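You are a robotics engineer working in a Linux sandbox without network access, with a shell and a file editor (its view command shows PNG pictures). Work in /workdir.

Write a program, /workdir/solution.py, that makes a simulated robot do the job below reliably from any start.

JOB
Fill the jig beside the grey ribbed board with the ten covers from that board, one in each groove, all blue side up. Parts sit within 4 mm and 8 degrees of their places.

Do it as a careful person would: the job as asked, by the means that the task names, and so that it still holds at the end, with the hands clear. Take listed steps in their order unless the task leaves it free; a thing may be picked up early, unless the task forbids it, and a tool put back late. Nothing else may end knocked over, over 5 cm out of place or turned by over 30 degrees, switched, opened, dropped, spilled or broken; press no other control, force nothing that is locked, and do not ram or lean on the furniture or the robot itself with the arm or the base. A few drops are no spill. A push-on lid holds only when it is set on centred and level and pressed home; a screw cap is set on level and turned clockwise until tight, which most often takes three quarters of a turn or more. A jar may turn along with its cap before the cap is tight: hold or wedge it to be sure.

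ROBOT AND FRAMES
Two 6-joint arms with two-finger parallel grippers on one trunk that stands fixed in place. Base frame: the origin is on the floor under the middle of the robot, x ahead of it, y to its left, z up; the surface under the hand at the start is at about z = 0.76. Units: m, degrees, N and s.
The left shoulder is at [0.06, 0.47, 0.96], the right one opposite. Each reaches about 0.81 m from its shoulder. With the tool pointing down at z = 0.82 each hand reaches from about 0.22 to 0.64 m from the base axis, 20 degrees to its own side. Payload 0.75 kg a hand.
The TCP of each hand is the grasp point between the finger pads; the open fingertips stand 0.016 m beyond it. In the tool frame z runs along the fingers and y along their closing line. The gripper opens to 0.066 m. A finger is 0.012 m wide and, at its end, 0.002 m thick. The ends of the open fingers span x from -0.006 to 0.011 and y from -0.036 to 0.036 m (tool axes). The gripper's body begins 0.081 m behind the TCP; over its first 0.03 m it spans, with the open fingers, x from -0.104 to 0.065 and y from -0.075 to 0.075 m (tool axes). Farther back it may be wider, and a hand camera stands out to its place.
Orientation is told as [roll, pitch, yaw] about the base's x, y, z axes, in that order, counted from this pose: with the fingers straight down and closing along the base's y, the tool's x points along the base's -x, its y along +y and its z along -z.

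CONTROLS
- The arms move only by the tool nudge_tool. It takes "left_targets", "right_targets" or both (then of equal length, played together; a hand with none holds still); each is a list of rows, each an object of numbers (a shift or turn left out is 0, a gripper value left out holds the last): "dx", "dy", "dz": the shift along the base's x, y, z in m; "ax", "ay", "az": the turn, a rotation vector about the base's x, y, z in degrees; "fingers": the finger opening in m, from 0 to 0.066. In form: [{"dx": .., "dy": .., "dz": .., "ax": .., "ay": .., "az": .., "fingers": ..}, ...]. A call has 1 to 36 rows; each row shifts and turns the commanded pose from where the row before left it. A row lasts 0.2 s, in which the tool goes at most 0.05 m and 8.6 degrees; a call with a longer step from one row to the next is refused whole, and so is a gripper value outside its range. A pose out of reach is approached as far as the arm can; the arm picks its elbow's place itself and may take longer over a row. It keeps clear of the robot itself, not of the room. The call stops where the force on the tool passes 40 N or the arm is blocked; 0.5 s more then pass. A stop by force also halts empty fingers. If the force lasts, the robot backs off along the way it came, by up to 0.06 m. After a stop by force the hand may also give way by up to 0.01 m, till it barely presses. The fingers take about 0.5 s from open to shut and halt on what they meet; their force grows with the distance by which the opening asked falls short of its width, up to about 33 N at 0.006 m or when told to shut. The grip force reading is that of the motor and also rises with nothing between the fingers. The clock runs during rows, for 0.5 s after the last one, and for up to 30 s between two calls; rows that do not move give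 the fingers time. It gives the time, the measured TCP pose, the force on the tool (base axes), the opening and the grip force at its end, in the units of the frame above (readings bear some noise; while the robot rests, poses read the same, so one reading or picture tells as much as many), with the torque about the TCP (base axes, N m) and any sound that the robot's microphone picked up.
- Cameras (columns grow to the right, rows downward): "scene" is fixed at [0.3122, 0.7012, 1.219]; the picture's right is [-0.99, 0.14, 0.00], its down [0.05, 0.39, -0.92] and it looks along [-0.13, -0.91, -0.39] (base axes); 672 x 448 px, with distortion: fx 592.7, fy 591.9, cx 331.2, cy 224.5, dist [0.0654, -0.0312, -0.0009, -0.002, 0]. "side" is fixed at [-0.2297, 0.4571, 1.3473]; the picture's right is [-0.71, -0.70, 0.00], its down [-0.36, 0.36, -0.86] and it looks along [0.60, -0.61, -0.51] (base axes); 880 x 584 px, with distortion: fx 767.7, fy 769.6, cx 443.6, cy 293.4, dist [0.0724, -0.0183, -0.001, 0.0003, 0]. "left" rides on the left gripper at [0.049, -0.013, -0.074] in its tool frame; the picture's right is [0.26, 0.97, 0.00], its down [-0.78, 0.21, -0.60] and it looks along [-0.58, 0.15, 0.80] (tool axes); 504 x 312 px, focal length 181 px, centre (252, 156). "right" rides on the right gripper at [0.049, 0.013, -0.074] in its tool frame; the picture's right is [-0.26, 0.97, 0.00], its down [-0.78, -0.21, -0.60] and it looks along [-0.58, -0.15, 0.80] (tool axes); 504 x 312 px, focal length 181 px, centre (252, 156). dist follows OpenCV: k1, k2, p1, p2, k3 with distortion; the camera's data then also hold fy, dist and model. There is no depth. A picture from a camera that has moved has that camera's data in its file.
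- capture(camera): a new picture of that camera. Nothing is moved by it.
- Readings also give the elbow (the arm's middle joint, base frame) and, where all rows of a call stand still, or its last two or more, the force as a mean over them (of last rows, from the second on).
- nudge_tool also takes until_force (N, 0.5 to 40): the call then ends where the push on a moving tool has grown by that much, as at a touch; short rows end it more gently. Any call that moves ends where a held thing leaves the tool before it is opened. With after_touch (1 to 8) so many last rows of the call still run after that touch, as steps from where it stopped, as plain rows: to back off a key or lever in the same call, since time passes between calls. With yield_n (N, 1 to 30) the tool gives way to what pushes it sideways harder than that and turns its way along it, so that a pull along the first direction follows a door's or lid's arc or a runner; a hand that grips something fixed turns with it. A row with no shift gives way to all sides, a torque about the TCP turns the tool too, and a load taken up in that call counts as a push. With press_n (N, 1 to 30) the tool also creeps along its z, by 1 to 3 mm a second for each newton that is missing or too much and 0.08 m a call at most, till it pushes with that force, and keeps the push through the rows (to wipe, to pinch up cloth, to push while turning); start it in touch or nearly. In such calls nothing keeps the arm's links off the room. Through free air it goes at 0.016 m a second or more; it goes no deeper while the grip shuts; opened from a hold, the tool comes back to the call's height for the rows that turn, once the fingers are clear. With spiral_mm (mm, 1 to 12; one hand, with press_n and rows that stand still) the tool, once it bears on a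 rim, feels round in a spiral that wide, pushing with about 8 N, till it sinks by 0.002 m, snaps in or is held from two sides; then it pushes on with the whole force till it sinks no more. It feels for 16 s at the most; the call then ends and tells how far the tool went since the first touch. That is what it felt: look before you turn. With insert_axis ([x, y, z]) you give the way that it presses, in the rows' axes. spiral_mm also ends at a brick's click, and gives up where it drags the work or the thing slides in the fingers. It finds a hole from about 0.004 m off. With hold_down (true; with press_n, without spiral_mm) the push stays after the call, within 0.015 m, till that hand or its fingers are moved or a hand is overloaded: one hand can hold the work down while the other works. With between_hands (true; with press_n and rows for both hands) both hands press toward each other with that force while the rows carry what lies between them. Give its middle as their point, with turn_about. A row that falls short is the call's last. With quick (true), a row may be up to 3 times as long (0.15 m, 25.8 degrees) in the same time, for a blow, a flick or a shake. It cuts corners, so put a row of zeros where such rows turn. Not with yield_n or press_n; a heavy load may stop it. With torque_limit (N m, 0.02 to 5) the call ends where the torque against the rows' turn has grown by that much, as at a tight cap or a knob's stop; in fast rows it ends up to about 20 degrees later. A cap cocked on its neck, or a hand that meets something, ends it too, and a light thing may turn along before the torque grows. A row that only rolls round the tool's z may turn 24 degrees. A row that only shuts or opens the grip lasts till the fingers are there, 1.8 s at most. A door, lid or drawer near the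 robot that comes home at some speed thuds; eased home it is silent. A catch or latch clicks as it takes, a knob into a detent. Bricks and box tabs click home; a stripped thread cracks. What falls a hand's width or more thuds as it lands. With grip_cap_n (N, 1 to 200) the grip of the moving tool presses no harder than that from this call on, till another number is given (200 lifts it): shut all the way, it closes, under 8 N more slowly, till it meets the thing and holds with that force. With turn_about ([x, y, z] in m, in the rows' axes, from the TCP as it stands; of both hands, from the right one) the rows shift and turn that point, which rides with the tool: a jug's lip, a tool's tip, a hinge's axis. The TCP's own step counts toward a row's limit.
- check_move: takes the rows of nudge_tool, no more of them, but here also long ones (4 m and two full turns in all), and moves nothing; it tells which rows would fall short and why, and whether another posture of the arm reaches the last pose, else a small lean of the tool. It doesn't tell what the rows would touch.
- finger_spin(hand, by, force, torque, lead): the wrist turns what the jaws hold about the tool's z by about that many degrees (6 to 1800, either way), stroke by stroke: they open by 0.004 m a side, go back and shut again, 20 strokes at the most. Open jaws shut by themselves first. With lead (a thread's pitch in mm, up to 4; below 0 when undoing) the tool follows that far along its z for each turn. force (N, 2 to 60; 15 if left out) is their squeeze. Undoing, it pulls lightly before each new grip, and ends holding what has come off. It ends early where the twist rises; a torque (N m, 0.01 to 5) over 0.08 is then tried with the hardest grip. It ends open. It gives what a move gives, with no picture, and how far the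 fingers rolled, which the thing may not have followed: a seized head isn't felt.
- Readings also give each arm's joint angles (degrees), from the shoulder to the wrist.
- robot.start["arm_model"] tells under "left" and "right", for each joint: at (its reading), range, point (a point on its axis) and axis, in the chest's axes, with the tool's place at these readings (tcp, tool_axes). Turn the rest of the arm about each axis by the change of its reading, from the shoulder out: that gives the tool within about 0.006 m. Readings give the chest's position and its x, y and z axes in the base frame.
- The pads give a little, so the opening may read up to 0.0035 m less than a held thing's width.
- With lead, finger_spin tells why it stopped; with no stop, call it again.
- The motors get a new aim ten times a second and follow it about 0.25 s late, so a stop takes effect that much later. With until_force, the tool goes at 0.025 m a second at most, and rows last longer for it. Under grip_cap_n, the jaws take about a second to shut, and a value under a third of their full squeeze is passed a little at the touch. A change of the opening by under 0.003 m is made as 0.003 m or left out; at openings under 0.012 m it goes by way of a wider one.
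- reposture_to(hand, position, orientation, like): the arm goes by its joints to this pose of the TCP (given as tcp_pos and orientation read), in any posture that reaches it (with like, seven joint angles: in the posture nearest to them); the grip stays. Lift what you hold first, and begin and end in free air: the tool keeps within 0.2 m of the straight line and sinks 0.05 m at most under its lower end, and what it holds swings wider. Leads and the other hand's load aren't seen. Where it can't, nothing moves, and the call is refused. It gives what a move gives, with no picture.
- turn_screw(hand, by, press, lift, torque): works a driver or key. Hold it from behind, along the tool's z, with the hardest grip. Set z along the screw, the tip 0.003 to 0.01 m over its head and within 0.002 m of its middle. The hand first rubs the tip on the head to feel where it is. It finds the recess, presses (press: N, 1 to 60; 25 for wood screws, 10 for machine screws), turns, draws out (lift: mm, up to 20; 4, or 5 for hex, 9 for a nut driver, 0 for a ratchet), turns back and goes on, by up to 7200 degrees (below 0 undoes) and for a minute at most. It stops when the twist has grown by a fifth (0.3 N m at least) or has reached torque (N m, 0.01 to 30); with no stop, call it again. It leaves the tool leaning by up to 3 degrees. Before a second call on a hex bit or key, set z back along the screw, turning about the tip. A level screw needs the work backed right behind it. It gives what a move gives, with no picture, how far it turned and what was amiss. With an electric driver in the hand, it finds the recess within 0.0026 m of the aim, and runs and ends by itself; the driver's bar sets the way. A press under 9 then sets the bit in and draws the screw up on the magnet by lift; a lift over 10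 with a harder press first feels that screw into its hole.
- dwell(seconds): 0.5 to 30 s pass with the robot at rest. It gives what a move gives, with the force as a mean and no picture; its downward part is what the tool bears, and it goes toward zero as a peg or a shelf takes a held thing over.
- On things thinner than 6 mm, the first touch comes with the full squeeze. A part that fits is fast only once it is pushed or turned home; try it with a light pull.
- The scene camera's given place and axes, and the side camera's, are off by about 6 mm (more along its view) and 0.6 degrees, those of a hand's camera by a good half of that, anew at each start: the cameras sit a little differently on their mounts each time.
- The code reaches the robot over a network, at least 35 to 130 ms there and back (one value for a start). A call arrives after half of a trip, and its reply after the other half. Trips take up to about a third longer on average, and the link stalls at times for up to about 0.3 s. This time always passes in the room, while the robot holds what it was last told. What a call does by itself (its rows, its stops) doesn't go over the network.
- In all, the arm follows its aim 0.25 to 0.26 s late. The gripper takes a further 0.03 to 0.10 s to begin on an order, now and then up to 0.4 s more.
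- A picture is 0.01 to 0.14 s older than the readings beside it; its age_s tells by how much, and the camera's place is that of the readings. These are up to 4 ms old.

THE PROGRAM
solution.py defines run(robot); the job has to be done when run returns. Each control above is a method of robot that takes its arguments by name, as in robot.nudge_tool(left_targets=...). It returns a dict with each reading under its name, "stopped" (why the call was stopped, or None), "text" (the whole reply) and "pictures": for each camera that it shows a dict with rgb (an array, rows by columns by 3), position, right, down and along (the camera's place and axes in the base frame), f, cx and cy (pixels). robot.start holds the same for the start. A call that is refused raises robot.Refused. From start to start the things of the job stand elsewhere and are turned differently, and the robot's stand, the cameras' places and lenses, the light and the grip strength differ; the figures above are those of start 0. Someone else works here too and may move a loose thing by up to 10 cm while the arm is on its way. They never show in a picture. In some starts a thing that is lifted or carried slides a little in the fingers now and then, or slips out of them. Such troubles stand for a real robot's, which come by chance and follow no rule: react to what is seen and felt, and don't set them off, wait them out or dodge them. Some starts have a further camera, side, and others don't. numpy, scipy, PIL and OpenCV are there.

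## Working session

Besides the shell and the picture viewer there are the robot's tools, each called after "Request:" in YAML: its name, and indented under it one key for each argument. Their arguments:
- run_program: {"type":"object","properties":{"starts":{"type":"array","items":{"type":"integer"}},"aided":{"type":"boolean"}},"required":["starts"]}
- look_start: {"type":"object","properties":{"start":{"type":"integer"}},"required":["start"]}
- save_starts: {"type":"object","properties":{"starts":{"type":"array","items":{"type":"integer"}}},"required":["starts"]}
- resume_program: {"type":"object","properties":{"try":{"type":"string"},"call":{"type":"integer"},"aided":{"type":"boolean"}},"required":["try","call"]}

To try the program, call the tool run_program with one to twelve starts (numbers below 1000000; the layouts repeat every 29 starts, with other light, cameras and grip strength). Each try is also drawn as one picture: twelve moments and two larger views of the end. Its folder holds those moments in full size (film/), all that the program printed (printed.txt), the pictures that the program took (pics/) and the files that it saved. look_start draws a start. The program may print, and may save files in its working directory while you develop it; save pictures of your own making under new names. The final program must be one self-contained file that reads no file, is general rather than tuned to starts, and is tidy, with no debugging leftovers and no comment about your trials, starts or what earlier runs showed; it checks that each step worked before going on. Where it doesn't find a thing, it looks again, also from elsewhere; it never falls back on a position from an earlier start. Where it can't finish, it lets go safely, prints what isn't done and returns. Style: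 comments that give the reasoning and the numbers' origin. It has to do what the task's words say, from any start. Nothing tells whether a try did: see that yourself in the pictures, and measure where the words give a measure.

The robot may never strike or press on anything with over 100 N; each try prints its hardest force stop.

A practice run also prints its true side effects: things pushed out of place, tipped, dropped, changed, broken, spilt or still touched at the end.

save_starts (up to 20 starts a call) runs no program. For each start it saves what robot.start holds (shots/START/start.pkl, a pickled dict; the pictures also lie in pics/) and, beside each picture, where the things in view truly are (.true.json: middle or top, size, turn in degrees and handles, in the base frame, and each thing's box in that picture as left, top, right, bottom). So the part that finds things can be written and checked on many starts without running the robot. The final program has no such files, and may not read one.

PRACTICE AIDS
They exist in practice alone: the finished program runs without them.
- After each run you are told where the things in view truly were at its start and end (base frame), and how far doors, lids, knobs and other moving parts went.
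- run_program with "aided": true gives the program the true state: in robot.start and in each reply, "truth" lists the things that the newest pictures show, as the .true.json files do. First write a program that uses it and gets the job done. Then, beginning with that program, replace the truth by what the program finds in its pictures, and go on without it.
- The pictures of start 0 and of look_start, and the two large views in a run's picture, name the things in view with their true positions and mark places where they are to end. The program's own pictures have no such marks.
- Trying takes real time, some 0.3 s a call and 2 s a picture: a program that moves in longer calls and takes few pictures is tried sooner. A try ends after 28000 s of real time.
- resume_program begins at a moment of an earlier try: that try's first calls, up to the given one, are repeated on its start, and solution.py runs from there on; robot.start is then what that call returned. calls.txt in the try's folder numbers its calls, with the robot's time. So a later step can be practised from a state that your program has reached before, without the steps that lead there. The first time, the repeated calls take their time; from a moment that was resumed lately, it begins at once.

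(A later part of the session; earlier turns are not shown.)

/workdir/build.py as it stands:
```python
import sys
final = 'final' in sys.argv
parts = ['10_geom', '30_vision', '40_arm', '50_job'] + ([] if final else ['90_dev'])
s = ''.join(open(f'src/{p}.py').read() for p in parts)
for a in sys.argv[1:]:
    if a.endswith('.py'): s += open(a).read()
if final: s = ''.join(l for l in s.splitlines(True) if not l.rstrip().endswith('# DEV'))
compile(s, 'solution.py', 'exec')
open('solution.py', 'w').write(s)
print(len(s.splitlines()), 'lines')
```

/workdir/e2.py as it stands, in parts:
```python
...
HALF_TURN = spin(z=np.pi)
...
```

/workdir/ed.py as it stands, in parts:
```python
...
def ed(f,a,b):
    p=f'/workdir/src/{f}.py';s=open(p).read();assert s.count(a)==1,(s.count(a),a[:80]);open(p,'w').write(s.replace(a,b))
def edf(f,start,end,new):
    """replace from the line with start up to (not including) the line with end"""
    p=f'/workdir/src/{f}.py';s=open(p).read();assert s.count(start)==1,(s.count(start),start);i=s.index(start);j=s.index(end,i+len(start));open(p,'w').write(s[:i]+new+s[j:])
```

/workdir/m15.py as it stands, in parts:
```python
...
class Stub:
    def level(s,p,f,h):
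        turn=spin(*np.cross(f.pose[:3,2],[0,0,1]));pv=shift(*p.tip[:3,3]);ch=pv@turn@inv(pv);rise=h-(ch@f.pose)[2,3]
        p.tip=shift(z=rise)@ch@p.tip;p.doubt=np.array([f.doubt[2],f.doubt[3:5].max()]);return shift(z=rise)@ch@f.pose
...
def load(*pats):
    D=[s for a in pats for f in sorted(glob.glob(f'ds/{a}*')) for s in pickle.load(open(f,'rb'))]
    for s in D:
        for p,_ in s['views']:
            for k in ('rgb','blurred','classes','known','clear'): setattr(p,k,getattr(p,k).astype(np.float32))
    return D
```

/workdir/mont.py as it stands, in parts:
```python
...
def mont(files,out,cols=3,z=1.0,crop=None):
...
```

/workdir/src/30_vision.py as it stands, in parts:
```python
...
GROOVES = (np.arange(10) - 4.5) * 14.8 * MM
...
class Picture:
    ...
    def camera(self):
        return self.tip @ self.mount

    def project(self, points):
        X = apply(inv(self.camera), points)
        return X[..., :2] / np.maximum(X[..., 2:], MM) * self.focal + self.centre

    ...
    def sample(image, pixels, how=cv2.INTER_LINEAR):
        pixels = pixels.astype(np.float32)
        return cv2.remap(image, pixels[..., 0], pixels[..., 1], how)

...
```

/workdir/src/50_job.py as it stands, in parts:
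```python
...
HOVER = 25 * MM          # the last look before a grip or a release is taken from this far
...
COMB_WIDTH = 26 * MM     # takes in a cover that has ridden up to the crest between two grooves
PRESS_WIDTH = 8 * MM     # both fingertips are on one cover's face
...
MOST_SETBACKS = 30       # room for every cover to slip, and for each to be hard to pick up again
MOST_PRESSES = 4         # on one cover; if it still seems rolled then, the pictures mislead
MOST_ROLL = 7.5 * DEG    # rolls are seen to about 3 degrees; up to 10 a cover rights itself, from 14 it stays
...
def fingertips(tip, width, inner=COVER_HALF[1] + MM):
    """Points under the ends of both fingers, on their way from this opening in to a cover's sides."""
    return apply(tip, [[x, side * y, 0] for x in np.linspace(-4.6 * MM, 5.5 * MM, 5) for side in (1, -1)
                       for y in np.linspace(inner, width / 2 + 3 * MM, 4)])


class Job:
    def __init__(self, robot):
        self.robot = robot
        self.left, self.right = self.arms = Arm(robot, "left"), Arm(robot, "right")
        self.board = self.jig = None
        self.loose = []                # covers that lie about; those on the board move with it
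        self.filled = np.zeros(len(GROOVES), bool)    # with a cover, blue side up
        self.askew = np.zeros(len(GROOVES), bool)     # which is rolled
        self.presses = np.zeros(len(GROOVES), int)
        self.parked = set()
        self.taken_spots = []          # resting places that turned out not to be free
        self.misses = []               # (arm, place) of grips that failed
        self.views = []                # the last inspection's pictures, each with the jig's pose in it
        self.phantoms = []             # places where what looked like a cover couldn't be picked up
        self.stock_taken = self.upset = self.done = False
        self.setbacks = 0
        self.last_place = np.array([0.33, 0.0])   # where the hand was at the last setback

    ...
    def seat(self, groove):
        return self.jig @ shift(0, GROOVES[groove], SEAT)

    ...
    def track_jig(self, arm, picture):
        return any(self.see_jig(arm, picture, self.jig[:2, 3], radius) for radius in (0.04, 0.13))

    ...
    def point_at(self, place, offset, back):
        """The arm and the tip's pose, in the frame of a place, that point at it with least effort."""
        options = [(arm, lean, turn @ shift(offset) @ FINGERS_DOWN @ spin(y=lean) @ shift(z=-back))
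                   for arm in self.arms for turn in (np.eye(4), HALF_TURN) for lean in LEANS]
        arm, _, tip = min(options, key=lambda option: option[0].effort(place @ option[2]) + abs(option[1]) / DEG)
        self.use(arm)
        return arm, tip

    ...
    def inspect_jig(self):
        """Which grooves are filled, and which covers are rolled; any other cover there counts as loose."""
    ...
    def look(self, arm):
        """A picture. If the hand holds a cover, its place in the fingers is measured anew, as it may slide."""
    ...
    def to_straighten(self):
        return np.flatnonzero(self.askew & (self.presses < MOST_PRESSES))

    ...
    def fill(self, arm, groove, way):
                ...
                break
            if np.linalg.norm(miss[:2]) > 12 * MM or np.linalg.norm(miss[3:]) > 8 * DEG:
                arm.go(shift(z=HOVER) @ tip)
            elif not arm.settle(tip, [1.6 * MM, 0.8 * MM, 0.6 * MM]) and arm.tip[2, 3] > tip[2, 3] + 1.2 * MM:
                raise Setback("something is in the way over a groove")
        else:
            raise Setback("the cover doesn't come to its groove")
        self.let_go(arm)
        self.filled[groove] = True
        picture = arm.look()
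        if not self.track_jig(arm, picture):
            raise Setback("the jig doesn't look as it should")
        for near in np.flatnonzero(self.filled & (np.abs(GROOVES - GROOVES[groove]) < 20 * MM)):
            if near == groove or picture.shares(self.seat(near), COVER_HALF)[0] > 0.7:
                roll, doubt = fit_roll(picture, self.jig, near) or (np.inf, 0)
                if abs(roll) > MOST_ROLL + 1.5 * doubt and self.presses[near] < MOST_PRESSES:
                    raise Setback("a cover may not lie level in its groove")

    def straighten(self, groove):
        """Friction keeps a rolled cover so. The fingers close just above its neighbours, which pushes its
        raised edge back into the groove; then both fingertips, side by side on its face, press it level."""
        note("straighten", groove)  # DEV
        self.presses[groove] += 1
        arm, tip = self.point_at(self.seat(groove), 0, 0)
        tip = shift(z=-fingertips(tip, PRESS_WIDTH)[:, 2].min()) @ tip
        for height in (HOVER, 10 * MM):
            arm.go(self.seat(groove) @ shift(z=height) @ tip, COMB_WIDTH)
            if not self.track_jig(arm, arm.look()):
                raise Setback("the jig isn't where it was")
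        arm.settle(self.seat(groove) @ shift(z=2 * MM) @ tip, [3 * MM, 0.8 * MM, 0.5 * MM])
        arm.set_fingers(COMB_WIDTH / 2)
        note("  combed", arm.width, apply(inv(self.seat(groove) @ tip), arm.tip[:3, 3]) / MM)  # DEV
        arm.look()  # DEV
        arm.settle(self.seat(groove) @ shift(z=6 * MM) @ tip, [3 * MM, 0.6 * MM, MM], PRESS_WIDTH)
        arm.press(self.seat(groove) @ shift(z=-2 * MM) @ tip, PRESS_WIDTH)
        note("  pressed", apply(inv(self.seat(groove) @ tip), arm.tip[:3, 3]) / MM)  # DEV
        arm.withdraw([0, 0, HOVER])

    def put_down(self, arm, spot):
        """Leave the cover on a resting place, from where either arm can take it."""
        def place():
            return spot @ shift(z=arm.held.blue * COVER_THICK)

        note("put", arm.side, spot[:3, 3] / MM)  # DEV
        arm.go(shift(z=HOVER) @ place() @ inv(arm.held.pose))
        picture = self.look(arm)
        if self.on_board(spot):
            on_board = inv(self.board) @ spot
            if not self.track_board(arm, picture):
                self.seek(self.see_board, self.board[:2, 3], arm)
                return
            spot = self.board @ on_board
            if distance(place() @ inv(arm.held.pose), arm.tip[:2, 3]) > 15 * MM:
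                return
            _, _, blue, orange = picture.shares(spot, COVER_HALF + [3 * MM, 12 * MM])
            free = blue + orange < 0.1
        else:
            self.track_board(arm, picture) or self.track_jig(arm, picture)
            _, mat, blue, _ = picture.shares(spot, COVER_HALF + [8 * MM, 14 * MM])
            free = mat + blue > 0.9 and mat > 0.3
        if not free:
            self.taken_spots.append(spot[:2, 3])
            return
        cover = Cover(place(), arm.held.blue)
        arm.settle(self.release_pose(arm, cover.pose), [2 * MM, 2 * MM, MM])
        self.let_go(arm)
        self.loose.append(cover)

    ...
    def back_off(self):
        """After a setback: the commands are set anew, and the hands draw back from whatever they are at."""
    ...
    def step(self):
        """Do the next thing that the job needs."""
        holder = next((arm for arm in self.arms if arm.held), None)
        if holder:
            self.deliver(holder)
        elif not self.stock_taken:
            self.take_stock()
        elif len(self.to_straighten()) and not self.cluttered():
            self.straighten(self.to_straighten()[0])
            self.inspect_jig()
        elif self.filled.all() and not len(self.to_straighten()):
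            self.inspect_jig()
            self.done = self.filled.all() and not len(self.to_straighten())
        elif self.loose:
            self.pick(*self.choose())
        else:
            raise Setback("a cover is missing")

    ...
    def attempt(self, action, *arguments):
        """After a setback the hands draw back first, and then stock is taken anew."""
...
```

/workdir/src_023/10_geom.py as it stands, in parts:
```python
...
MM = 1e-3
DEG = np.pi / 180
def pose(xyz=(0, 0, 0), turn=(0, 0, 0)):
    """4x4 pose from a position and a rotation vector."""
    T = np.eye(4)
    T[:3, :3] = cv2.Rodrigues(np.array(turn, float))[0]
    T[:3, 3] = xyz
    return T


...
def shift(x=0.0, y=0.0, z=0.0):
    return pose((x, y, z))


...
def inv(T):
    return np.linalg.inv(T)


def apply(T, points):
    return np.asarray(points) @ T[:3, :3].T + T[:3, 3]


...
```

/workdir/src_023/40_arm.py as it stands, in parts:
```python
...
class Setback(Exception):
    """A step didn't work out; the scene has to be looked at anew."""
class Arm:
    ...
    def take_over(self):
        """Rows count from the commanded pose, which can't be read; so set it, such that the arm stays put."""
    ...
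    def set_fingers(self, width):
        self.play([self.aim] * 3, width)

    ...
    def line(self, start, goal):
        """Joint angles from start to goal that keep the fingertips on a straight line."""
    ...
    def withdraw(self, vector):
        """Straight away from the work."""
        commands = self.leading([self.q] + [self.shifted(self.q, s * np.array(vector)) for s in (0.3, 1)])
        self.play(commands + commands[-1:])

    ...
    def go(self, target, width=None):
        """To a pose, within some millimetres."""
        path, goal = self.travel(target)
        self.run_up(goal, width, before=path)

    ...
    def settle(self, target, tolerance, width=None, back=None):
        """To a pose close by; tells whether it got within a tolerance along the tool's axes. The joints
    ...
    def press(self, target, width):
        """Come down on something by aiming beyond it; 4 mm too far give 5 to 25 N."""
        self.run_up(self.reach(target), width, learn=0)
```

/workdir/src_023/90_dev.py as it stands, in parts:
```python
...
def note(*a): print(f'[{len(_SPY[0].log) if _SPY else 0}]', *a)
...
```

```bash
cd /workdir && cat > m22.py <<'E'
from m15 import *
D=load('023','024','025')
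rows=[]
for s in D:
    C=s['covers'];seat=(np.abs(C[:,0])<6)&(np.abs(C[:,1])<75)&(np.abs(C[:,3])<6)&(C[:,4]<60)&(C[:,2]<3.5)
    s['clean']=seat.all();C=C[seat];g=np.abs(GROOVES/MM-C[:,1:2]).argmin(1)
    s['roll']=np.full(10,np.nan);s['roll'][g]=C[:,4]*np.where(C[:,1]>GROOVES[g]/MM,1,-1)
    for c,k in zip(C,g):
        if c[4]>3: rows.append((s['name'],s['pic'],k,round(c[1]-GROOVES[k]/MM,1),round(c[2],1),round(c[3],1),c[4],s['clean'],np.isfinite(s['roll'][[max(k-1,0),min(k+1,9)]]).astype(int).tolist()))
if __name__=='__main__':
    for r in rows: print(*r)
    print(len(D),sum(s['clean'] for s in D),sum(s['clean'] and np.isfinite(s['roll']).all() for s in D))
E
python3 m22.py; grep -h "TILTS\|straighten\|POKE" runs/025_start8/printed.txt | head -70
```

```text
023_start1 33 8 -2.8 1.0 0.0 17.0 True [0, 0]
023_start14 26 4 -3.2 1.0 0.0 23.0 True [1, 0]
023_start16 61 9 0.7 0.0 0.0 5.0 False [1, 1]
023_start16 68 9 0.7 0.0 0.0 5.0 True [1, 1]
023_start16 75 9 0.7 0.0 0.0 5.0 False [1, 1]
023_start16 100 8 1.3 0.0 0.0 11.0 False [1, 1]
023_start16 109 4 -3.6 1.0 0.0 23.0 False [1, 0]
023_start16 109 8 1.3 0.0 0.0 11.0 False [1, 1]
023_start16 117 8 1.3 0.0 0.0 11.0 False [1, 1]
023_start3 81 4 -1.7 0.0 0.0 12.0 True [0, 1]
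025_start20 113 2 -2.3 1.0 1.0 14.0 True [1, 1]
025_start20 123 0 -1.8 0.0 0.0 13.0 True [1, 1]
025_start20 130 0 -1.8 0.0 0.0 12.0 True [1, 1]
025_start20 137 0 -1.8 0.0 0.0 12.0 True [1, 1]
025_start20 144 0 -1.8 0.0 0.0 12.0 True [1, 1]
025_start20 151 0 -1.8 0.0 0.0 12.0 True [1, 1]
025_start20 158 0 -1.8 0.0 0.0 11.0 True [1, 1]
025_start20 165 0 -1.8 0.0 0.0 11.0 True [1, 1]
025_start20 172 0 -1.8 0.0 0.0 11.0 True [1, 1]
025_start27 85 1 -2.0 1.0 0.0 17.0 True [1, 1]
025_start27 137 5 -2.6 1.0 0.0 17.0 True [1, 1]
025_start8 102 4 -1.4 0.0 0.0 13.0 True [1, 1]
025_start8 109 4 -1.4 0.0 0.0 12.0 True [1, 1]
025_start8 116 4 -1.4 0.0 0.0 12.0 True [1, 1]
025_start8 123 0 2.1 1.0 0.0 16.0 True [1, 1]
025_start8 123 4 -1.4 0.0 0.0 12.0 True [1, 1]
025_start8 154 3 2.3 1.0 0.0 22.0 True [1, 1]
123 87 41
[321] POKE 3 1 1.2
[328] POKE 4 1 1.5
[338] POKE 6 1 0.4
[344] POKE 8 -1 0.5
[352] TILTS [0. 0. 0. 0. 0. 0. 0. 0. 0. 0.]
[360] POKE 1 1 1.6
[368] POKE 4 1 1.5
[374] POKE 5 1 0.9
[379] POKE 6 1 1.6
[387] TILTS [ 0.  0.  0.  0. 13.  0.  0.  0.  0.  0.]
[392] POKE 1 1 0.4
[399] POKE 2 1 1.5
[405] POKE 5 -1 1.3
[410] POKE 7 1 0.9
[418] TILTS [ 0.  0.  0.  0. 12.  0.  0.  0.  0.  0.]
[423] POKE 0 -1 0.6
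[430] POKE 2 -1 0.8
[437] POKE 6 1 1.1
[445] POKE 9 1 0.8
[453] TILTS [ 0.  0.  0.  0. 12.  0.  0.  0.  0.  0.]
[461] POKE 0 -1 1.4
[468] POKE 2 1 0.7
[475] POKE 7 1 0.6
[480] POKE 8 -1 1.1
[488] TILTS [16.  0.  0.  0. 12.  0.  0.  0.  0.  0.]
[488] straighten 0
[507] POKE 1 -1 0.5
[515] POKE 3 -1 1.5
[523] POKE 6 1 0.8
[528] POKE 7 1 0.5
[536] TILTS [0. 0. 0. 0. 0. 0. 0. 0. 0. 0.]
[544] POKE 2 1 0.7
[550] POKE 6 -1 1.3
[557] POKE 8 1 0.9
[562] POKE 9 1 0.7
[570] TILTS [0. 0. 0. 0. 0. 0. 0. 0. 0. 0.]
[576] POKE 2 1 1.1
[581] POKE 4 1 1.3
[586] POKE 8 1 0.4
[591] POKE 9 -1 1.6
[599] TILTS [0. 0. 0. 0. 0. 0. 0. 0. 0. 0.]
[604] POKE 1 -1 1.0
[610] POKE 2 1 0.3
[615] POKE 3 -1 1.1
[620] POKE 7 -1 1.1
[628] TILTS [ 0.  0.  0. 22.  0.  0.  0.  0.  0.  0.]
[633] POKE 2 1 1.1
[633] straighten 3
[654] POKE 4 -1 1.2
[659] POKE 6 1 1.3
[667] POKE 7 -1 0.5
[675] TILTS [0. 0. 0. 0. 0. 0. 0. 0. 0. 0.]
```

```bash
cd /workdir && cat > m23.py <<'E'
from m22 import *
def profile(p,J,step=.2*MM):
    x,y=np.meshgrid(np.arange(-22,22.1,1)*MM,np.arange(-82*MM,82*MM,step),indexing='ij')
    px=p.project(apply(J@shift(z=2*MM),np.dstack([x,y,0*x])))
    a=p.sample(p.raw.astype(np.float32),px,cv2.INTER_CUBIC);k=p.sample(p.clear,px)>.99
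    k=np.array([np.convolve(r,np.ones(31),'same')>30.5 for r in k])
    return y[0],(a*k[...,None]).sum(0)/np.maximum(k.sum(0),1)[:,None],k.sum(0)
S=(np.arange(11)-5)*14.8*MM
if __name__=='__main__':
  ims=[]
  sel=[s for s in D if s['clean'] and np.isfinite(s['roll']).all() and (np.abs(s['roll'])>8).any()]
  for s in [sel[i] for i in (0,1,9,10,11,14,15)]:
    print(s['name'],s['pic'],s['roll'])
    for p,J in s['views']:
        y,pr,n=profile(p,J,.3*MM)
        im=np.full((150,len(y),3),255,np.uint8);im[:20]=pr.clip(0,255)[None]
        for g in S: cv2.line(im,(int((g/MM+82)/.3),20),(int((g/MM+82)/.3),150),(200,200,200))
        for g in np.flatnonzero(np.abs(s['roll'])>3): cv2.putText(im,str(int(s['roll'][g])),(int((GROOVES[g]/MM+82)/.3)-14,15),0,.45,(0,0,0),1)
        v=(pr[:,2]-pr[:,0])/(pr[:,2]+pr[:,0]+20)
        cv2.polylines(im,[np.c_[np.arange(len(y)),100-v*110].astype(np.int32)],False,(0,0,255),1,cv2.LINE_AA)
        cy=apply(inv(J),p.camera[:3,3]);cv2.circle(im,(int((cy[1]/MM+82)/.3),140),4,(255,0,0),-1)
        ims.append(im)
  mont(ims,'v/a.png',cols=3,z=1)
E
python3 m23.py
```

```text
025_start20 113 [ -0.  -0. -14.   0.  -0.  -0.  -0.   0.  -0.  -0.]
025_start20 123 [-13.  -0.  -0.  -0.  -0.  -0.  -0.   0.  -0.  -0.]
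025_start27 85 [ -0. -17.  -0.   0.  -0.   0.  -0.   0.  -0.  -0.]
025_start27 137 [ -0.  -0.  -0.  -0.  -0. -17.  -0.  -0.  -0.  -0.]
025_start8 102 [  0.  -0.   0.   0. -13.  -0.  -0.   0.   0.  -0.]
025_start8 123 [ 16.  -0.   0.   0. -12.   0.  -0.  -0.  -0.  -0.]
025_start8 154 [-0.  0. -0. 22. -0.  0.  0.  0. -0. -0.]
```

View /workdir/v/a.png

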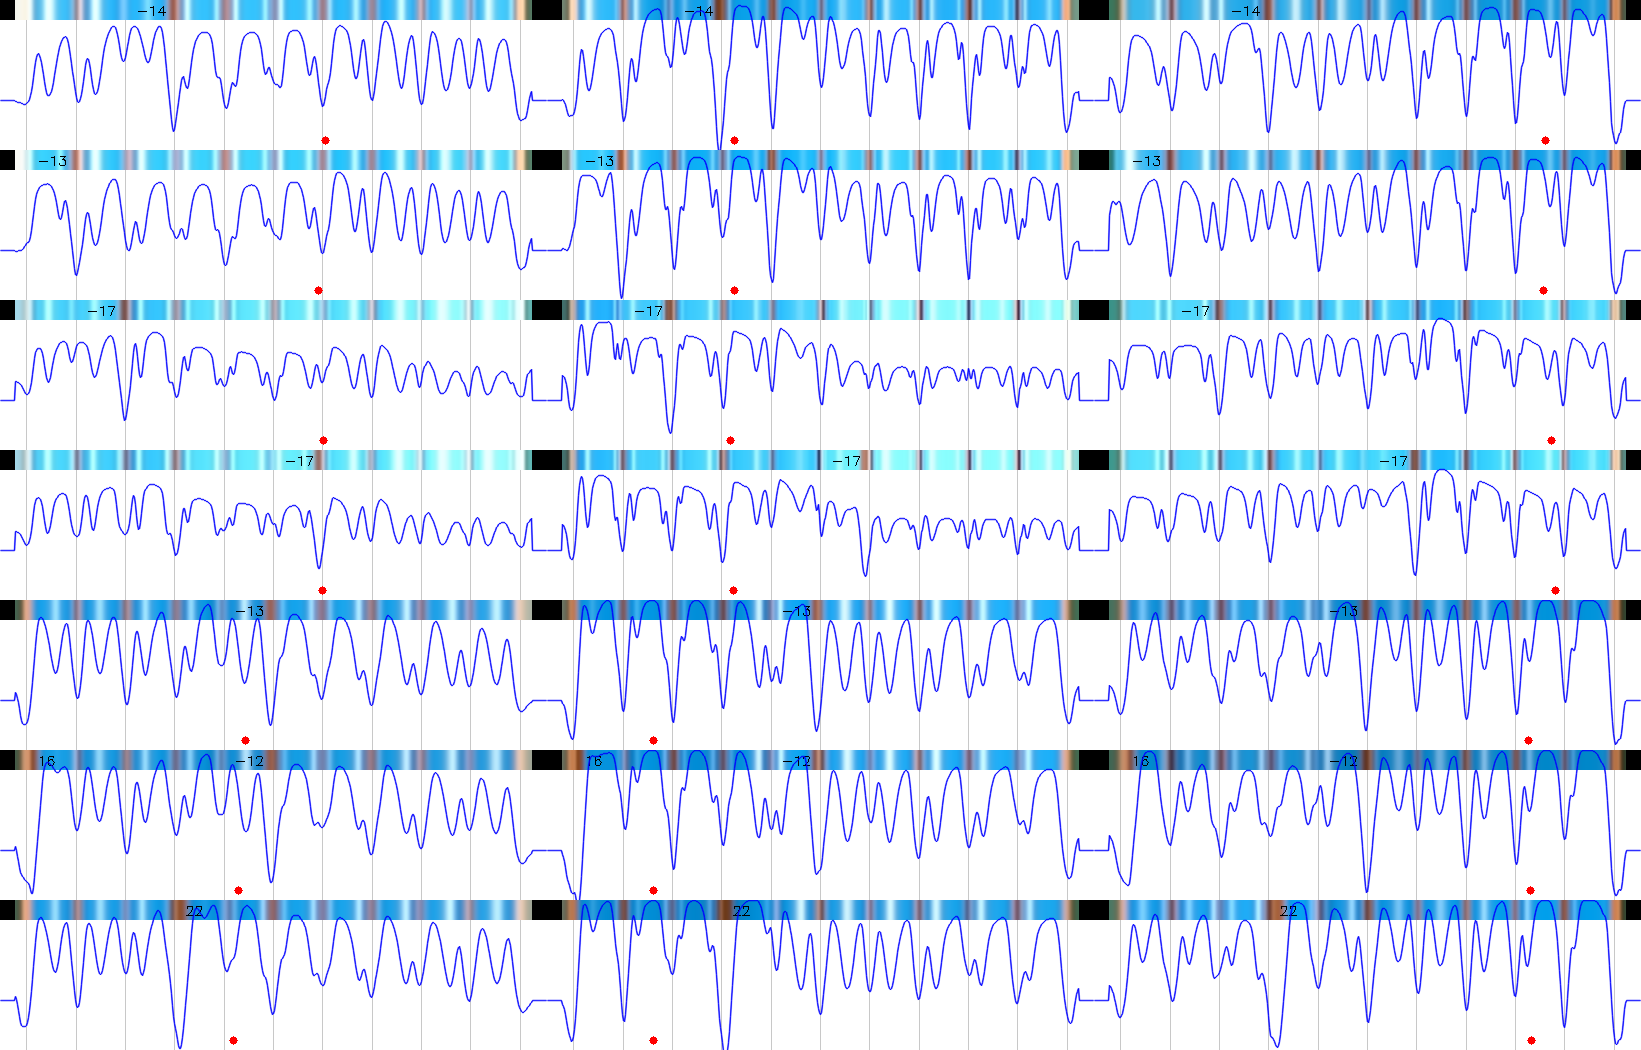

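```bash
cd /workdir && cat > m24.py <<'E'
from m23 import *
np.set_printoptions(precision=1,suppress=True,linewidth=250)
def feats(p,J):
    y,pr,n=profile(p,J);out=np.full((11,2),np.nan)
    b=pr[:,2].astype(np.float32)
    base=cv2.morphologyEx(b[None],cv2.MORPH_CLOSE,np.ones((1,41),np.uint8))[0]
    dip=1-b/np.maximum(base,1)
    for k in range(1,10):
        w=np.abs(y-S[k])<3.5*MM
        if n[w].min()<12: continue
        d=dip[w];out[k]=d.sum()*.2,(d**2*(y[w]-S[k])).sum()/max((d**2).sum(),1e-9)/MM
    return out
if __name__=='__main__':
  last=None
  for s in D:
    if not(s['clean'] and np.isfinite(s['roll']).all()): continue
    F=np.array([feats(*v) for v in s['views']])[:,1:10]
    A=F[...,0]/np.nanmedian(F[...,0],1,keepdims=True)
    print(s['name'],s['pic'],{int(g):int(s['roll'][g]) for g in np.flatnonzero(np.abs(s['roll'])>2)},'area',np.nanmean(A,0),'pos',np.nanmean(F[...,1],0),np.nanmedian(F[...,0],1).round(2))
E
python3 m24.py
```

```text
023_start1 104 {} area [1.1 1.1 0.6 1.1 0.9 1.2 0.8 0.6 1. ] pos [ 0.2  0.3  0.  -0.2 -0.2 -0.   0.1 -0.3 -0.3] [1.  1.1 1.3]
023_start11 129 {} area [1.3 1.  0.9 1.2 1.  1.6 0.9 0.9 1. ] pos [ 0.3  0.2 -0.2 -0.3 -0.3 -0.1 -0.  -0.3 -0.5] [0.5 0.9 0.9]
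023_start14 91 {} area [1.1 1.2 0.6 0.9 1.5 0.6 1.2 0.9 0.8] pos [ 0.2  0.5  0.5 -0.1  0.1  0.  -0.1  0.1  0. ] [1.1 1.6 1.4]
023_start16 158 {} area [1.  1.1 1.  1.1 0.9 1.2 0.7 0.9 0.9] pos [ 0.2  0.1  0.1  0.  -0.1 -0.  -0.1 -0.4 -0.4] [0.9 1.1 1.2]
023_start3 133 {} area [1.  1.3 1.4 0.6 1.2 1.  1.  0.8 0.8] pos [ 0.   0.1  0.3 -0.1 -0.2  0.  -0.  -0.2 -0.2] [1.  1.1 1.6]
023_start5 94 {} area [0.6 1.2 1.  1.  0.8 1.  1.2 1.2 0.7] pos [ 0.7  0.3  0.3  0.2  0.1 -0.3 -0.2  0.1  0.2] [0.5 1.1 0.8]
023_start5 100 {} area [0.6 1.2 1.  1.1 0.9 0.9 1.2 1.2 0.7] pos [ 0.5  0.3  0.3  0.3  0.1 -0.2 -0.1  0.1  0.1] [0.8 1.  0.8]
023_start5 103 {} area [0.6 1.2 1.  1.  0.8 1.  1.2 1.3 0.7] pos [ 0.5  0.2  0.3  0.2  0.1 -0.2 -0.2  0.1  0.1] [0.7 1.  0.7]
025_start20 99 {} area [1.1 0.8 1.1 1.2 1.1 0.8 1.1 1.2 0.9] pos [ 0.2  0.3  0.1  0.2  0.3  0.1 -0.1 -0.   0. ] [1.1 1.3 1.2]
025_start20 106 {} area [1.1 0.8 1.1 1.2 0.9 0.7 1.1 1.1 0.9] pos [ 0.2  0.3  0.1  0.2  0.4  0.1 -0.1 -0.   0. ] [1.1 1.3 1.2]
025_start20 113 {2: -14} area [1.  0.2 1.9 1.1 0.6 1.1 1.1 1.1 0.6] pos [ 0.3 -1.4 -0.5  0.4  0.2 -0.1  0.   0.1 -0.1] [1.  1.4 1.4]
025_start20 123 {0: -13} area [1.6 1.  0.6 1.4 0.5 1.  1.1 1.  0.6] pos [-0.2  0.7  0.3  0.2  0.2 -0.2 -0.1  0.  -0.2] [0.9 1.3 1.4]
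025_start20 130 {0: -12} area [1.4 1.1 0.5 1.3 0.5 1.  1.1 1.1 0.5] pos [-0.3  0.5  0.3  0.1  0.2 -0.2 -0.1  0.1 -0.1] [1.1 1.5 1.4]
025_start20 137 {0: -12} area [1.3 1.2 0.5 1.2 0.4 1.  1.  1.1 0.5] pos [-0.3  0.4  0.3  0.2  0.1 -0.3 -0.1  0.1 -0.1] [1.1 1.5 1.4]
025_start20 144 {0: -12} area [1.2 1.2 0.5 1.2 0.5 0.9 1.  1.  0.5] pos [-0.2  0.5  0.3  0.2  0.1 -0.3 -0.2  0.1 -0.1] [1.2 1.6 1.4]
025_start20 151 {0: -12} area [1.3 1.3 0.5 1.1 0.7 1.  1.1 0.8 0.9] pos [-0.2  0.5  0.4  0.1  0.1 -0.2 -0.1 -0.1 -0.4] [1.2 1.3 1.4]
025_start20 158 {0: -11} area [1.3 1.3 0.5 1.  0.8 1.  1.3 0.6 0.9] pos [-0.2  0.5  0.5  0.  -0.1 -0.2  0.  -0.1 -0.5] [1.2 1.3 1.2]
025_start20 165 {0: -11} area [1.2 1.2 0.5 1.1 0.7 1.  1.2 0.6 0.9] pos [-0.2  0.5  0.4  0.1  0.  -0.2  0.1 -0.1 -0.4] [1.3 1.6 1.4]
025_start20 172 {0: -11} area [1.2 1.2 0.5 1.  0.7 1.  1.1 0.6 0.9] pos [-0.2  0.5  0.4  0.1  0.  -0.1  0.1 -0.1 -0.5] [1.2 1.5 1.4]
025_start27 78 {} area [1.2 1.  1.3 0.8 1.3 0.8 1.1 0.6 0.9] pos [ 0.2  0.3  0.2  0.2  0.1  0.1  0.1 -0.1 -0.2] [0.7 0.9 0.8]
025_start27 85 {1: -17} area [0.2 2.6 1.4 0.8 1.3 0.7 1.2 0.6 0.9] pos [-1.  -0.4  0.5  0.4  0.3  0.1  0.1 -0.  -0.3] [0.6 0.9 0.9]
025_start27 95 {} area [1.4 1.6 1.4 0.8 0.8 1.2 0.9 0.8 0.9] pos [-0.   0.2  0.4  0.4  0.  -0.1 -0.1 -0.1 -0.1] [0.6 0.7 1. ]
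025_start27 102 {} area [1.4 1.2 1.8 0.9 0.9 1.2 0.9 0.9 0.9] pos [ 0.   0.1  0.2  0.5  0.1 -0.1 -0.1 -0.2 -0.1] [0.6 0.8 1. ]
025_start27 109 {} area [1.3 1.1 1.8 0.8 0.9 1.1 0.9 0.9 0.9] pos [ 0.   0.1  0.2  0.5  0.1 -0.1 -0.1 -0.2 -0. ] [0.7 0.8 1.1]
025_start27 116 {} area [1.3 1.2 1.8 0.8 0.9 1.1 0.8 0.9 0.9] pos [ 0.   0.   0.1  0.5  0.1 -0.  -0.1 -0.2 -0.1] [0.7 0.8 1. ]
025_start27 123 {} area [1.3 1.2 1.8 0.9 0.8 1.  1.  0.8 0.9] pos [ 0.   0.   0.1  0.5  0.1 -0.2 -0.2 -0.1 -0.1] [0.7 0.8 0.9]
025_start27 130 {} area [1.1 1.2 1.6 0.6 1.1 1.  0.9 0.8 0.8] pos [ 0.1 -0.   0.2  0.4 -0.1 -0.1 -0.2 -0.  -0. ] [0.8 0.9 1. ]
025_start27 137 {5: -17} area [1.2 1.3 1.8 0.7 0.4 2.3 1.  0.8 0.8] pos [ 0.1  0.1  0.3  0.4 -0.9 -1.1 -0.1  0.   0. ] [0.6 0.9 0.9]
025_start27 147 {} area [1.2 1.3 1.8 0.6 1.4 0.9 1.  0.8 0.8] pos [ 0.  -0.   0.2  0.3 -0.   0.1 -0.2 -0.  -0. ] [0.6 0.9 1.1]
025_start27 154 {} area [1.1 1.3 1.5 0.6 1.2 1.  0.8 0.8 0.8] pos [ 0.   0.   0.3  0.3 -0.   0.2  0.  -0.1 -0.1] [0.8 0.9 1. ]
025_start8 88 {} area [0.9 1.5 1.1 0.9 1.1 0.9 1.2 0.8 0.9] pos [ 0.   0.1  0.3 -0.1 -0.2 -0.2 -0.1 -0.2 -0.2] [1.1 1.2 1.3]
025_start8 95 {} area [0.9 1.4 1.2 0.8 1.1 0.9 1.2 1.  0.7] pos [ 0.   0.1  0.4 -0.1 -0.3 -0.3 -0.2 -0.  -0.2] [1.1 1.2 1.4]
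025_start8 102 {4: -13} area [0.9 1.2 1.1 0.5 1.5 0.9 1.1 0.9 0.7] pos [ 0.1  0.3  0.4 -0.5 -0.9 -0.3 -0.1  0.1 -0.2] [1.2 1.4 1.4]
025_start8 109 {4: -12} area [0.9 1.2 1.  0.5 1.8 0.6 1.1 1.  0.7] pos [ 0.1  0.2  0.3 -0.6 -0.6 -0.1 -0.2 -0.  -0.2] [1.1 1.5 1.3]
025_start8 116 {4: -12} area [0.6 1.5 1.  0.6 2.  0.5 1.3 1.1 0.4] pos [ 0.3  0.3  0.4 -0.8 -0.6 -0.2 -0.2  0.1 -0.5] [1.  1.3 1.3]
025_start8 123 {0: 16, 4: -12} area [0.8 1.4 1.  0.6 1.9 0.5 1.2 1.1 0.5] pos [ 0.9  0.3  0.4 -0.6 -0.6 -0.1 -0.2  0.  -0.3] [1.  1.3 1.5]
025_start8 133 {} area [1.1 1.1 1.  0.7 1.4 0.5 1.  1.2 0.5] pos [ 0.3  0.4  0.3 -0.2 -0.  -0.2 -0.5 -0.2 -0.3] [1.1 1.4 1.4]
025_start8 140 {} area [1.2 1.1 1.  0.7 1.4 0.7 0.8 1.1 0.6] pos [ 0.2  0.4  0.3 -0.2 -0.1 -0.  -0.3 -0.3 -0.3] [1.1 1.4 1.4]
025_start8 147 {} area [1.2 1.  1.2 0.7 1.5 0.7 0.8 0.9 1.1] pos [ 0.3  0.3  0.2 -0.2 -0.   0.1 -0.3 -0.5 -0.3] [1.  1.4 1.4]
025_start8 154 {3: 22} area [1.3 0.6 2.8 0.4 1.5 0.7 1.  0.8 1.2] pos [ 0.3  0.1  1.1  1.3 -0.1  0.  -0.2 -0.4 -0.3] [1.1 1.2 1.2]
025_start8 164 {} area [1.2 0.6 1.1 1.4 1.2 0.7 0.9 0.7 1.1] pos [ 0.4  0.1 -0.3 -0.1  0.2  0.1 -0.1 -0.4 -0.3] [1.1 1.4 1.4]
```

```bash
cd /workdir && cat ed.py && cp -r src src_025 && python3 - <<'E'
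from ed import *
edf('50_job','    def straighten(self, groove):','    def put_down(self, arm, spot):','''    def press_level(self, groove):
        """Friction keeps a rolled cover so, and a roll of up to 13 degrees hardly shows. So both fingertips,
        side by side on its face, press each cover level. If it is seen to be rolled, they first close
        just above its neighbours, which pushes its raised edge back into the groove."""
        note("press", groove, self.askew[groove])  # DEV
        arm, tip = self.point_at(self.seat(groove), 0, 0)
        tip = shift(z=-fingertips(tip, PRESS_WIDTH)[:, 2].min()) @ tip
        for height in (HOVER, 10 * MM):
            arm.go(self.seat(groove) @ shift(z=height) @ tip, COMB_WIDTH)
            if not self.track_jig(arm, arm.look()):
                raise Setback("the jig isn't where it was")
        if self.askew[groove]:
            self.combings[groove] += 1
            self.pressed[max(groove - 1, 0):groove + 2] = False
            arm.settle(self.seat(groove) @ shift(z=2 * MM) @ tip, [3 * MM, 0.8 * MM, 0.5 * MM])
            arm.set_fingers(COMB_WIDTH / 2)
        arm.settle(self.seat(groove) @ shift(z=6 * MM) @ tip, [3 * MM, 0.6 * MM, MM], PRESS_WIDTH)
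        arm.press(self.seat(groove) @ shift(z=-2 * MM) @ tip, PRESS_WIDTH)
        note("  pressed", apply(inv(self.seat(groove) @ tip), arm.tip[:3, 3]) / MM, round(arm.width / MM, 1))  # DEV
        self.pressed[groove] = True
        arm.withdraw([0, 0, HOVER])

''')
ed('50_job','''        self.presses = np.zeros(len(GROOVES), int)
''','''        self.pressed = np.zeros(len(GROOVES), bool)   # level, since a hand was last at work there
        self.combings = np.zeros(len(GROOVES), int)
''')
ed('50_job','return np.flatnonzero(self.askew & (self.presses < MOST_PRESSES))','return np.flatnonzero(self.askew & (self.combings < MOST_COMBINGS))')
ed('50_job','self.presses[near] < MOST_PRESSES','self.combings[near] < MOST_COMBINGS')
ed('50_job','MOST_PRESSES = 4         # on one cover','MOST_COMBINGS = 3        # of one cover')
ed('50_job','''        self.filled[groove] = True
        picture = arm.look()''','''        self.filled[groove], self.pressed[:] = True, False
        picture = arm.look()''')
ed('50_job','''            self.straighten(self.to_straighten()[0])
            self.inspect_jig()
        elif self.filled.all() and not len(self.to_straighten()):
''','''            self.press_level(self.to_straighten()[0])
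            self.inspect_jig()
        elif self.filled.all() and not self.pressed.all():
            self.press_level(self.pressed.argmin())
        elif self.filled.all():
''')
E
cat > x12.py <<'E'

def _run(robot):
    job = Job(robot); rng = robot.rng
    for arm in job.arms: arm.take_over()
    def tilts():
        for n, kw, r in robot.log[::-1]:
            tr = r.get('truth') or []
            J = [t for t in tr if 'number eight' in t['name']]
            if J:
                jig = pose(J[0]['centre'], (0, 0, J[0]['yaw'] * DEG))
                if jig[:3, 0] @ job.jig[:3, 0] < 0: jig = jig @ HALF_TURN
                out = np.full(10, -1.)
                for t in tr:
                    p = apply(inv(jig), t['centre'])
                    if 'moulded' in t['name'] and abs(p[0]) < .02 and abs(p[1]) < .08: out[np.abs(GROOVES - p[1]).argmin()] = t['tilt']
                return out.astype(int)
    while not job.done and job.setbacks < 12:
        job.attempt(job.step)
    note('FILLED', job.done, tilts())
    if not job.done: return
    for k in range(4):
        try:
            for g in range(k % 2, 10, 2):
                side = rng.choice([-1, 1])
                arm, tip = job.point_at(job.seat(g), 0, 0)
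                tip = shift(z=-fingertips(tip, PRESS_WIDTH)[:, 2].min()) @ tip
                arm.go(job.seat(g) @ shift(0, side * 4.5 * MM, 10 * MM) @ tip, 0.0)
                job.track_jig(arm, arm.look())
                d = rng.uniform(1.2, 2.4)
                arm.settle(job.seat(g) @ shift(0, side * 4.5 * MM, 3 * MM) @ tip, [3 * MM, .6 * MM, .6 * MM])
                arm.press(job.seat(g) @ shift(0, side * 4.5 * MM, (.3 - d) * MM) @ tip, 0.0)
                arm.withdraw([0, 0, 10 * MM])
                note('POKE', g, side, round(d, 1))
            job.inspect_jig(); note('TILTS before', tilts(), 'askew', np.flatnonzero(job.askew))
            job.askew[:] = False
            for g in range(10): job.press_level(g)
            job.inspect_jig(); note('TILTS after ', tilts(), 'askew', np.flatnonzero(job.askew))
            for g in np.flatnonzero(tilts() > 8):
                job.askew[g] = True; job.press_level(g); job.inspect_jig(); note('TILTS combed', tilts())
        except Setback as e:
            print(e); job.back_off()
E
python3 build.py x12.py
```

```text
"""ed(file, old, new): exact, unique replacement"""
def ed(f,a,b):
    p=f'/workdir/src/{f}.py';s=open(p).read();assert s.count(a)==1,(s.count(a),a[:80]);open(p,'w').write(s.replace(a,b))
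def edf(f,start,end,new):
    """replace from the line with start up to (not including) the line with end"""
    p=f'/workdir/src/{f}.py';s=open(p).read();assert s.count(start)==1,(s.count(start),start);i=s.index(start);j=s.index(end,i+len(start));open(p,'w').write(s[:i]+new+s[j:])
1698 lines
```

Request:
run_program:
  starts: [8,27,5,14]
  aided: true

```text
start 8: the program ran to its end; ended at 2336 s after 916 calls; force stops 0; side effects: none; picture: runs/026_start8/film.png
truly, at the start (base frame, m): grooved jig number eight middle [0.345, -0.155, 0.768], turned 75.0 degrees; moulded cover middle [0.261, 0.072, 0.773], turned -93.0 degrees; moulded cover middle [0.252, -0.002, 0.773], turned -92.0 degrees; moulded cover middle [0.299, 0.068, 0.773], turned -99.0 degrees; moulded cover middle [0.29, -0.009, 0.773], turned -95.0 degrees; moulded cover middle [0.338, 0.065, 0.773], turned -95.0 degrees; moulded cover middle [0.329, -0.014, 0.773], turned -92.0 degrees; moulded cover middle [0.377, 0.06, 0.773], turned -98.0 degrees; moulded cover middle [0.368, -0.018, 0.773], turned -90.0 degrees; moulded cover middle [0.416, 0.054, 0.773], turned -103.0 degrees; moulded cover middle [0.407, -0.023, 0.773], turned -102.0 degrees; ribbed board middle [0.334, 0.026, 0.765], turned -97.0 degrees; plastic cover middle [0.498, 0.23, 0.776], turned -90.0 degrees; plastic cover middle [0.513, 0.231, 0.776], turned -90.0 degrees; hand roller middle [0.51, 0.012, 0.772], turned -90.0 degrees; plastic cover middle [0.528, 0.23, 0.776], turned -90.0 degrees
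truly, at the end (base frame, m): grooved jig number eight middle [0.345, -0.155, 0.768], turned 75.0 degrees; moulded cover middle [0.295, -0.143, 0.776], turned -105.0 degrees; moulded cover middle [0.324, -0.151, 0.776], turned 75.0 degrees; moulded cover middle [0.367, -0.162, 0.776], turned -105.0 degrees; moulded cover middle [0.408, -0.175, 0.776], turned -104.0 degrees; moulded cover middle [0.309, -0.148, 0.776], turned -105.0 degrees; moulded cover middle [0.338, -0.155, 0.776], turned -105.0 degrees; moulded cover middle [0.394, -0.171, 0.776], turned -104.0 degrees; moulded cover middle [0.281, -0.138, 0.776], turned 75.0 degrees; moulded cover middle [0.381, -0.165, 0.776], turned -105.0 degrees; moulded cover middle [0.352, -0.16, 0.776], turned -105.0 degrees; ribbed board middle [0.334, 0.028, 0.765], turned -97.0 degrees; roller wheel middle [0.51, -0.05, 0.775], turned to 0.4 degrees (shut 0.0, open 360.0); hand roller middle [0.51, 0.012, 0.772], turned -90.0 degrees; plastic cover middle [0.499, 0.394, 0.776], turned -94.0 degrees; press ram middle [0.62, -0.23, 0.875], slid to 0.0 (shut 0.0, open 0.028)
truly, parts that move: press lever turns from 0 (shut) to 80 (open) degrees: -0 at the start, -0 to -0 on the way, -0 at the end; roller wheel turns from 0 (shut) to 360 (open) degrees: 0.4 at the start, 0.4 to 0.4 on the way, 0.4 at the end; press ram slides from 0 (shut) to 28 (open) mm: 0 at the start, 0 to 0 on the way, 0 at the end; clear key slides from 0 (shut) to 2 (open) mm: -0 at the start, -0 to -0 on the way, -0 at the end; plus-one key slides from 0 (shut) to 2 (open) mm: -0 at the start, -0 to -0 on the way, -0 at the end

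start 27: the program ran to its end; ended at 2286 s after 915 calls; force stops 0; side effects: none; picture: runs/026_start27/film.png
truly, at the start (base frame, m): grooved jig number eight middle [0.442, -0.091, 0.768], turned -81.0 degrees; moulded cover middle [0.292, 0.124, 0.773], turned -84.0 degrees; moulded cover middle [0.295, 0.049, 0.773], turned -84.0 degrees; moulded cover middle [0.331, 0.126, 0.773], turned -90.0 degrees; moulded cover middle [0.334, 0.049, 0.773], turned -87.0 degrees; moulded cover middle [0.37, 0.129, 0.773], turned -86.0 degrees; moulded cover middle [0.373, 0.05, 0.773], turned -83.0 degrees; moulded cover middle [0.409, 0.13, 0.773], turned -89.0 degrees; moulded cover middle [0.412, 0.051, 0.773], turned -81.0 degrees; moulded cover middle [0.448, 0.129, 0.773], turned -94.0 degrees; moulded cover middle [0.451, 0.052, 0.773], turned -93.0 degrees; ribbed board middle [0.371, 0.089, 0.765], turned -88.0 degrees; roller wheel middle [0.56, 0.0, 0.775], turned to 0.4 degrees (shut 0.0, open 360.0); press ram middle [0.67, -0.18, 0.875], slid to 0.0 (shut 0.0, open 0.028); press lever middle [0.659, -0.22, 1.078], turned to -0.0 degrees (shut 0.0, open 80.0); hand roller middle [0.56, 0.062, 0.772], turned -90.0 degrees
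truly, at the end (base frame, m): grooved jig number eight middle [0.442, -0.091, 0.768], turned -81.0 degrees; moulded cover middle [0.406, -0.101, 0.776], turned -80.0 degrees; moulded cover middle [0.376, -0.104, 0.776], turned -80.0 degrees; moulded cover middle [0.435, -0.096, 0.776], turned -81.0 degrees; moulded cover middle [0.508, -0.083, 0.776], turned -80.0 degrees; moulded cover middle [0.465, -0.091, 0.776], turned -80.0 degrees; moulded cover middle [0.391, -0.102, 0.776], turned -81.0 degrees; moulded cover middle [0.493, -0.086, 0.776], turned -80.0 degrees; moulded cover middle [0.42, -0.096, 0.776], turned -80.0 degrees; moulded cover middle [0.478, -0.088, 0.776], turned -81.0 degrees; moulded cover middle [0.449, -0.092, 0.776], turned -81.0 degrees; roller wheel middle [0.56, 0.0, 0.775], turned to 0.4 degrees (shut 0.0, open 360.0); hand roller middle [0.56, 0.062, 0.772], turned -90.0 degrees; press ram middle [0.67, -0.18, 0.875], slid to 0.0 (shut 0.0, open 0.028); ribbed board middle [0.371, 0.091, 0.765], turned -88.0 degrees; clear key middle [0.66, 0.078, 0.786], slid to -0.0 (shut 0.0, open 0.002)
truly, parts that move: roller wheel turns from 0 (shut) to 360 (open) degrees: 0.4 at the start, 0.4 to 0.4 on the way, 0.4 at the end; press ram slides from 0 (shut) to 28 (open) mm: 0 at the start, 0 to 0 on the way, 0 at the end; press lever turns from 0 (shut) to 80 (open) degrees: -0 at the start, -0 to -0 on the way, -0 at the end; clear key slides from 0 (shut) to 2 (open) mm: -0 at the start, -0 to -0 on the way, -0 at the end; plus-one key slides from 0 (shut) to 2 (open) mm: -0 at the start, -0 to -0 on the way, -0 at the end

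start 5: the program ran to its end; ended at 2093 s after 890 calls; force stops 0; side effects: none; picture: runs/026_start5/film.png
truly, at the start (base frame, m): grooved jig number eight middle [0.35, -0.16, 0.768], turned 110.0 degrees; moulded cover middle [0.282, 0.142, 0.773], turned -92.0 degrees; moulded cover middle [0.275, 0.068, 0.773], turned -91.0 degrees; moulded cover middle [0.321, 0.139, 0.773], turned -97.0 degrees; moulded cover middle [0.314, 0.062, 0.773], turned -94.0 degrees; moulded cover middle [0.36, 0.137, 0.773], turned -94.0 degrees; moulded cover middle [0.352, 0.058, 0.773], turned -90.0 degrees; moulded cover middle [0.398, 0.134, 0.773], turned -96.0 degrees; moulded cover middle [0.391, 0.055, 0.773], turned -89.0 degrees; moulded cover middle [0.437, 0.128, 0.773], turned -101.0 degrees; moulded cover middle [0.43, 0.051, 0.773], turned -100.0 degrees; ribbed board middle [0.356, 0.098, 0.765], turned -95.0 degrees; hand roller middle [0.51, 0.062, 0.772], turned -90.0 degrees; press lever middle [0.609, -0.22, 1.078], turned to -0.0 degrees (shut 0.0, open 80.0); plastic cover middle [0.498, 0.28, 0.776], turned -90.0 degrees; roller wheel middle [0.51, 0.0, 0.775], turned to 0.4 degrees (shut 0.0, open 360.0)
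truly, at the end (base frame, m): grooved jig number eight middle [0.35, -0.16, 0.768], turned 110.0 degrees; moulded cover middle [0.344, -0.165, 0.776], turned 110.0 degrees; moulded cover middle [0.287, -0.184, 0.776], turned -69.0 degrees; moulded cover middle [0.358, -0.16, 0.776], turned -70.0 degrees; moulded cover middle [0.413, -0.139, 0.776], turned -70.0 degrees; moulded cover middle [0.372, -0.155, 0.776], turned -70.0 degrees; moulded cover middle [0.302, -0.181, 0.776], turned -70.0 degrees; moulded cover middle [0.398, -0.143, 0.776], turned -70.0 degrees; moulded cover middle [0.315, -0.174, 0.776], turned -70.0 degrees; moulded cover middle [0.385, -0.149, 0.776], turned -69.0 degrees; moulded cover middle [0.33, -0.169, 0.776], turned -70.0 degrees; roller wheel middle [0.51, 0.0, 0.775], turned to 0.4 degrees (shut 0.0, open 360.0); press ram middle [0.62, -0.18, 0.875], slid to 0.0 (shut 0.0, open 0.028); hand roller middle [0.51, 0.062, 0.772], turned -90.0 degrees; ribbed board middle [0.356, 0.1, 0.765], turned -95.0 degrees; clear key middle [0.61, 0.078, 0.786], slid to -0.0 (shut 0.0, open 0.002)
truly, parts that move: press lever turns from 0 (shut) to 80 (open) degrees: -0 at the start, -0 to -0 on the way, -0 at the end; roller wheel turns from 0 (shut) to 360 (open) degrees: 0.4 at the start, 0.4 to 0.4 on the way, 0.4 at the end; press ram slides from 0 (shut) to 28 (open) mm: 0 at the start, 0 to 0 on the way, 0 at the end; clear key slides from 0 (shut) to 2 (open) mm: -0 at the start, -0 to -0 on the way, -0 at the end; plus-one key slides from 0 (shut) to 2 (open) mm: -0 at the start, -0 to -0 on the way, -0 at the end

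start 14: the program ran to its end; ended at 2817 s after 1127 calls; force stops 0; side effects: none; picture: runs/026_start14/film.png
truly, at the start (base frame, m): grooved jig number eight middle [0.318, -0.134, 0.768], turned 106.0 degrees; moulded cover middle [0.265, 0.142, 0.773], turned -89.0 degrees; moulded cover middle [0.261, 0.067, 0.773], turned -88.0 degrees; moulded cover middle [0.304, 0.14, 0.773], turned -95.0 degrees; moulded cover middle [0.3, 0.064, 0.773], turned -92.0 degrees; moulded cover middle [0.343, 0.141, 0.773], turned -91.0 degrees; moulded cover middle [0.339, 0.061, 0.773], turned -88.0 degrees; moulded cover middle [0.382, 0.139, 0.773], turned -94.0 degrees; moulded cover middle [0.378, 0.06, 0.773], turned -86.0 degrees; moulded cover middle [0.421, 0.134, 0.773], turned -99.0 degrees; moulded cover middle [0.417, 0.057, 0.773], turned -98.0 degrees; ribbed board middle [0.341, 0.101, 0.765], turned -93.0 degrees; hand roller middle [0.51, 0.063, 0.772], turned -90.0 degrees; plastic cover middle [0.498, 0.28, 0.776], turned -90.0 degrees; plastic cover middle [0.513, 0.281, 0.776], turned -90.0 degrees; plastic cover middle [0.528, 0.281, 0.776], turned -90.0 degrees
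truly, at the end (base frame, m): grooved jig number eight middle [0.318, -0.134, 0.768], turned 106.0 degrees; moulded cover middle [0.298, -0.143, 0.776], turned -74.0 degrees; moulded cover middle [0.255, -0.155, 0.776], turned -75.0 degrees; moulded cover middle [0.312, -0.139, 0.776], turned -74.0 degrees; moulded cover middle [0.382, -0.118, 0.776], turned 106.0 degrees; moulded cover middle [0.326, -0.135, 0.776], turned -74.0 degrees; moulded cover middle [0.34, -0.131, 0.776], turned -74.0 degrees; moulded cover middle [0.368, -0.121, 0.776], turned -74.0 degrees; moulded cover middle [0.269, -0.148, 0.776], turned -74.0 degrees; moulded cover middle [0.354, -0.127, 0.776], turned -74.0 degrees; moulded cover middle [0.283, -0.145, 0.776], turned -74.0 degrees; roller wheel middle [0.51, 0.0, 0.775], turned to 0.4 degrees (shut 0.0, open 360.0); ribbed board middle [0.341, 0.1, 0.765], turned -93.0 degrees; hand roller middle [0.51, 0.063, 0.772], turned -90.0 degrees; press ram middle [0.62, -0.18, 0.875], slid to 0.0 (shut 0.0, open 0.028); plastic cover middle [0.499, 0.444, 0.776], turned -94.0 degrees
truly, parts that move: roller wheel turns from 0 (shut) to 360 (open) degrees: 0.4 at the start, 0.4 to 0.4 on the way, 0.4 at the end; press lever turns from 0 (shut) to 80 (open) degrees: -0 at the start, -0 to -0 on the way, -0 at the end; clear key slides from 0 (shut) to 2 (open) mm: -0 at the start, -0 to -0 on the way, -0 at the end; plus-one key slides from 0 (shut) to 2 (open) mm: -0 at the start, -0 to -0 on the way, -0 at the end; press ram slides from 0 (shut) to 28 (open) mm: 0 at the start, 0 to 0 on the way, 0 at the end
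```

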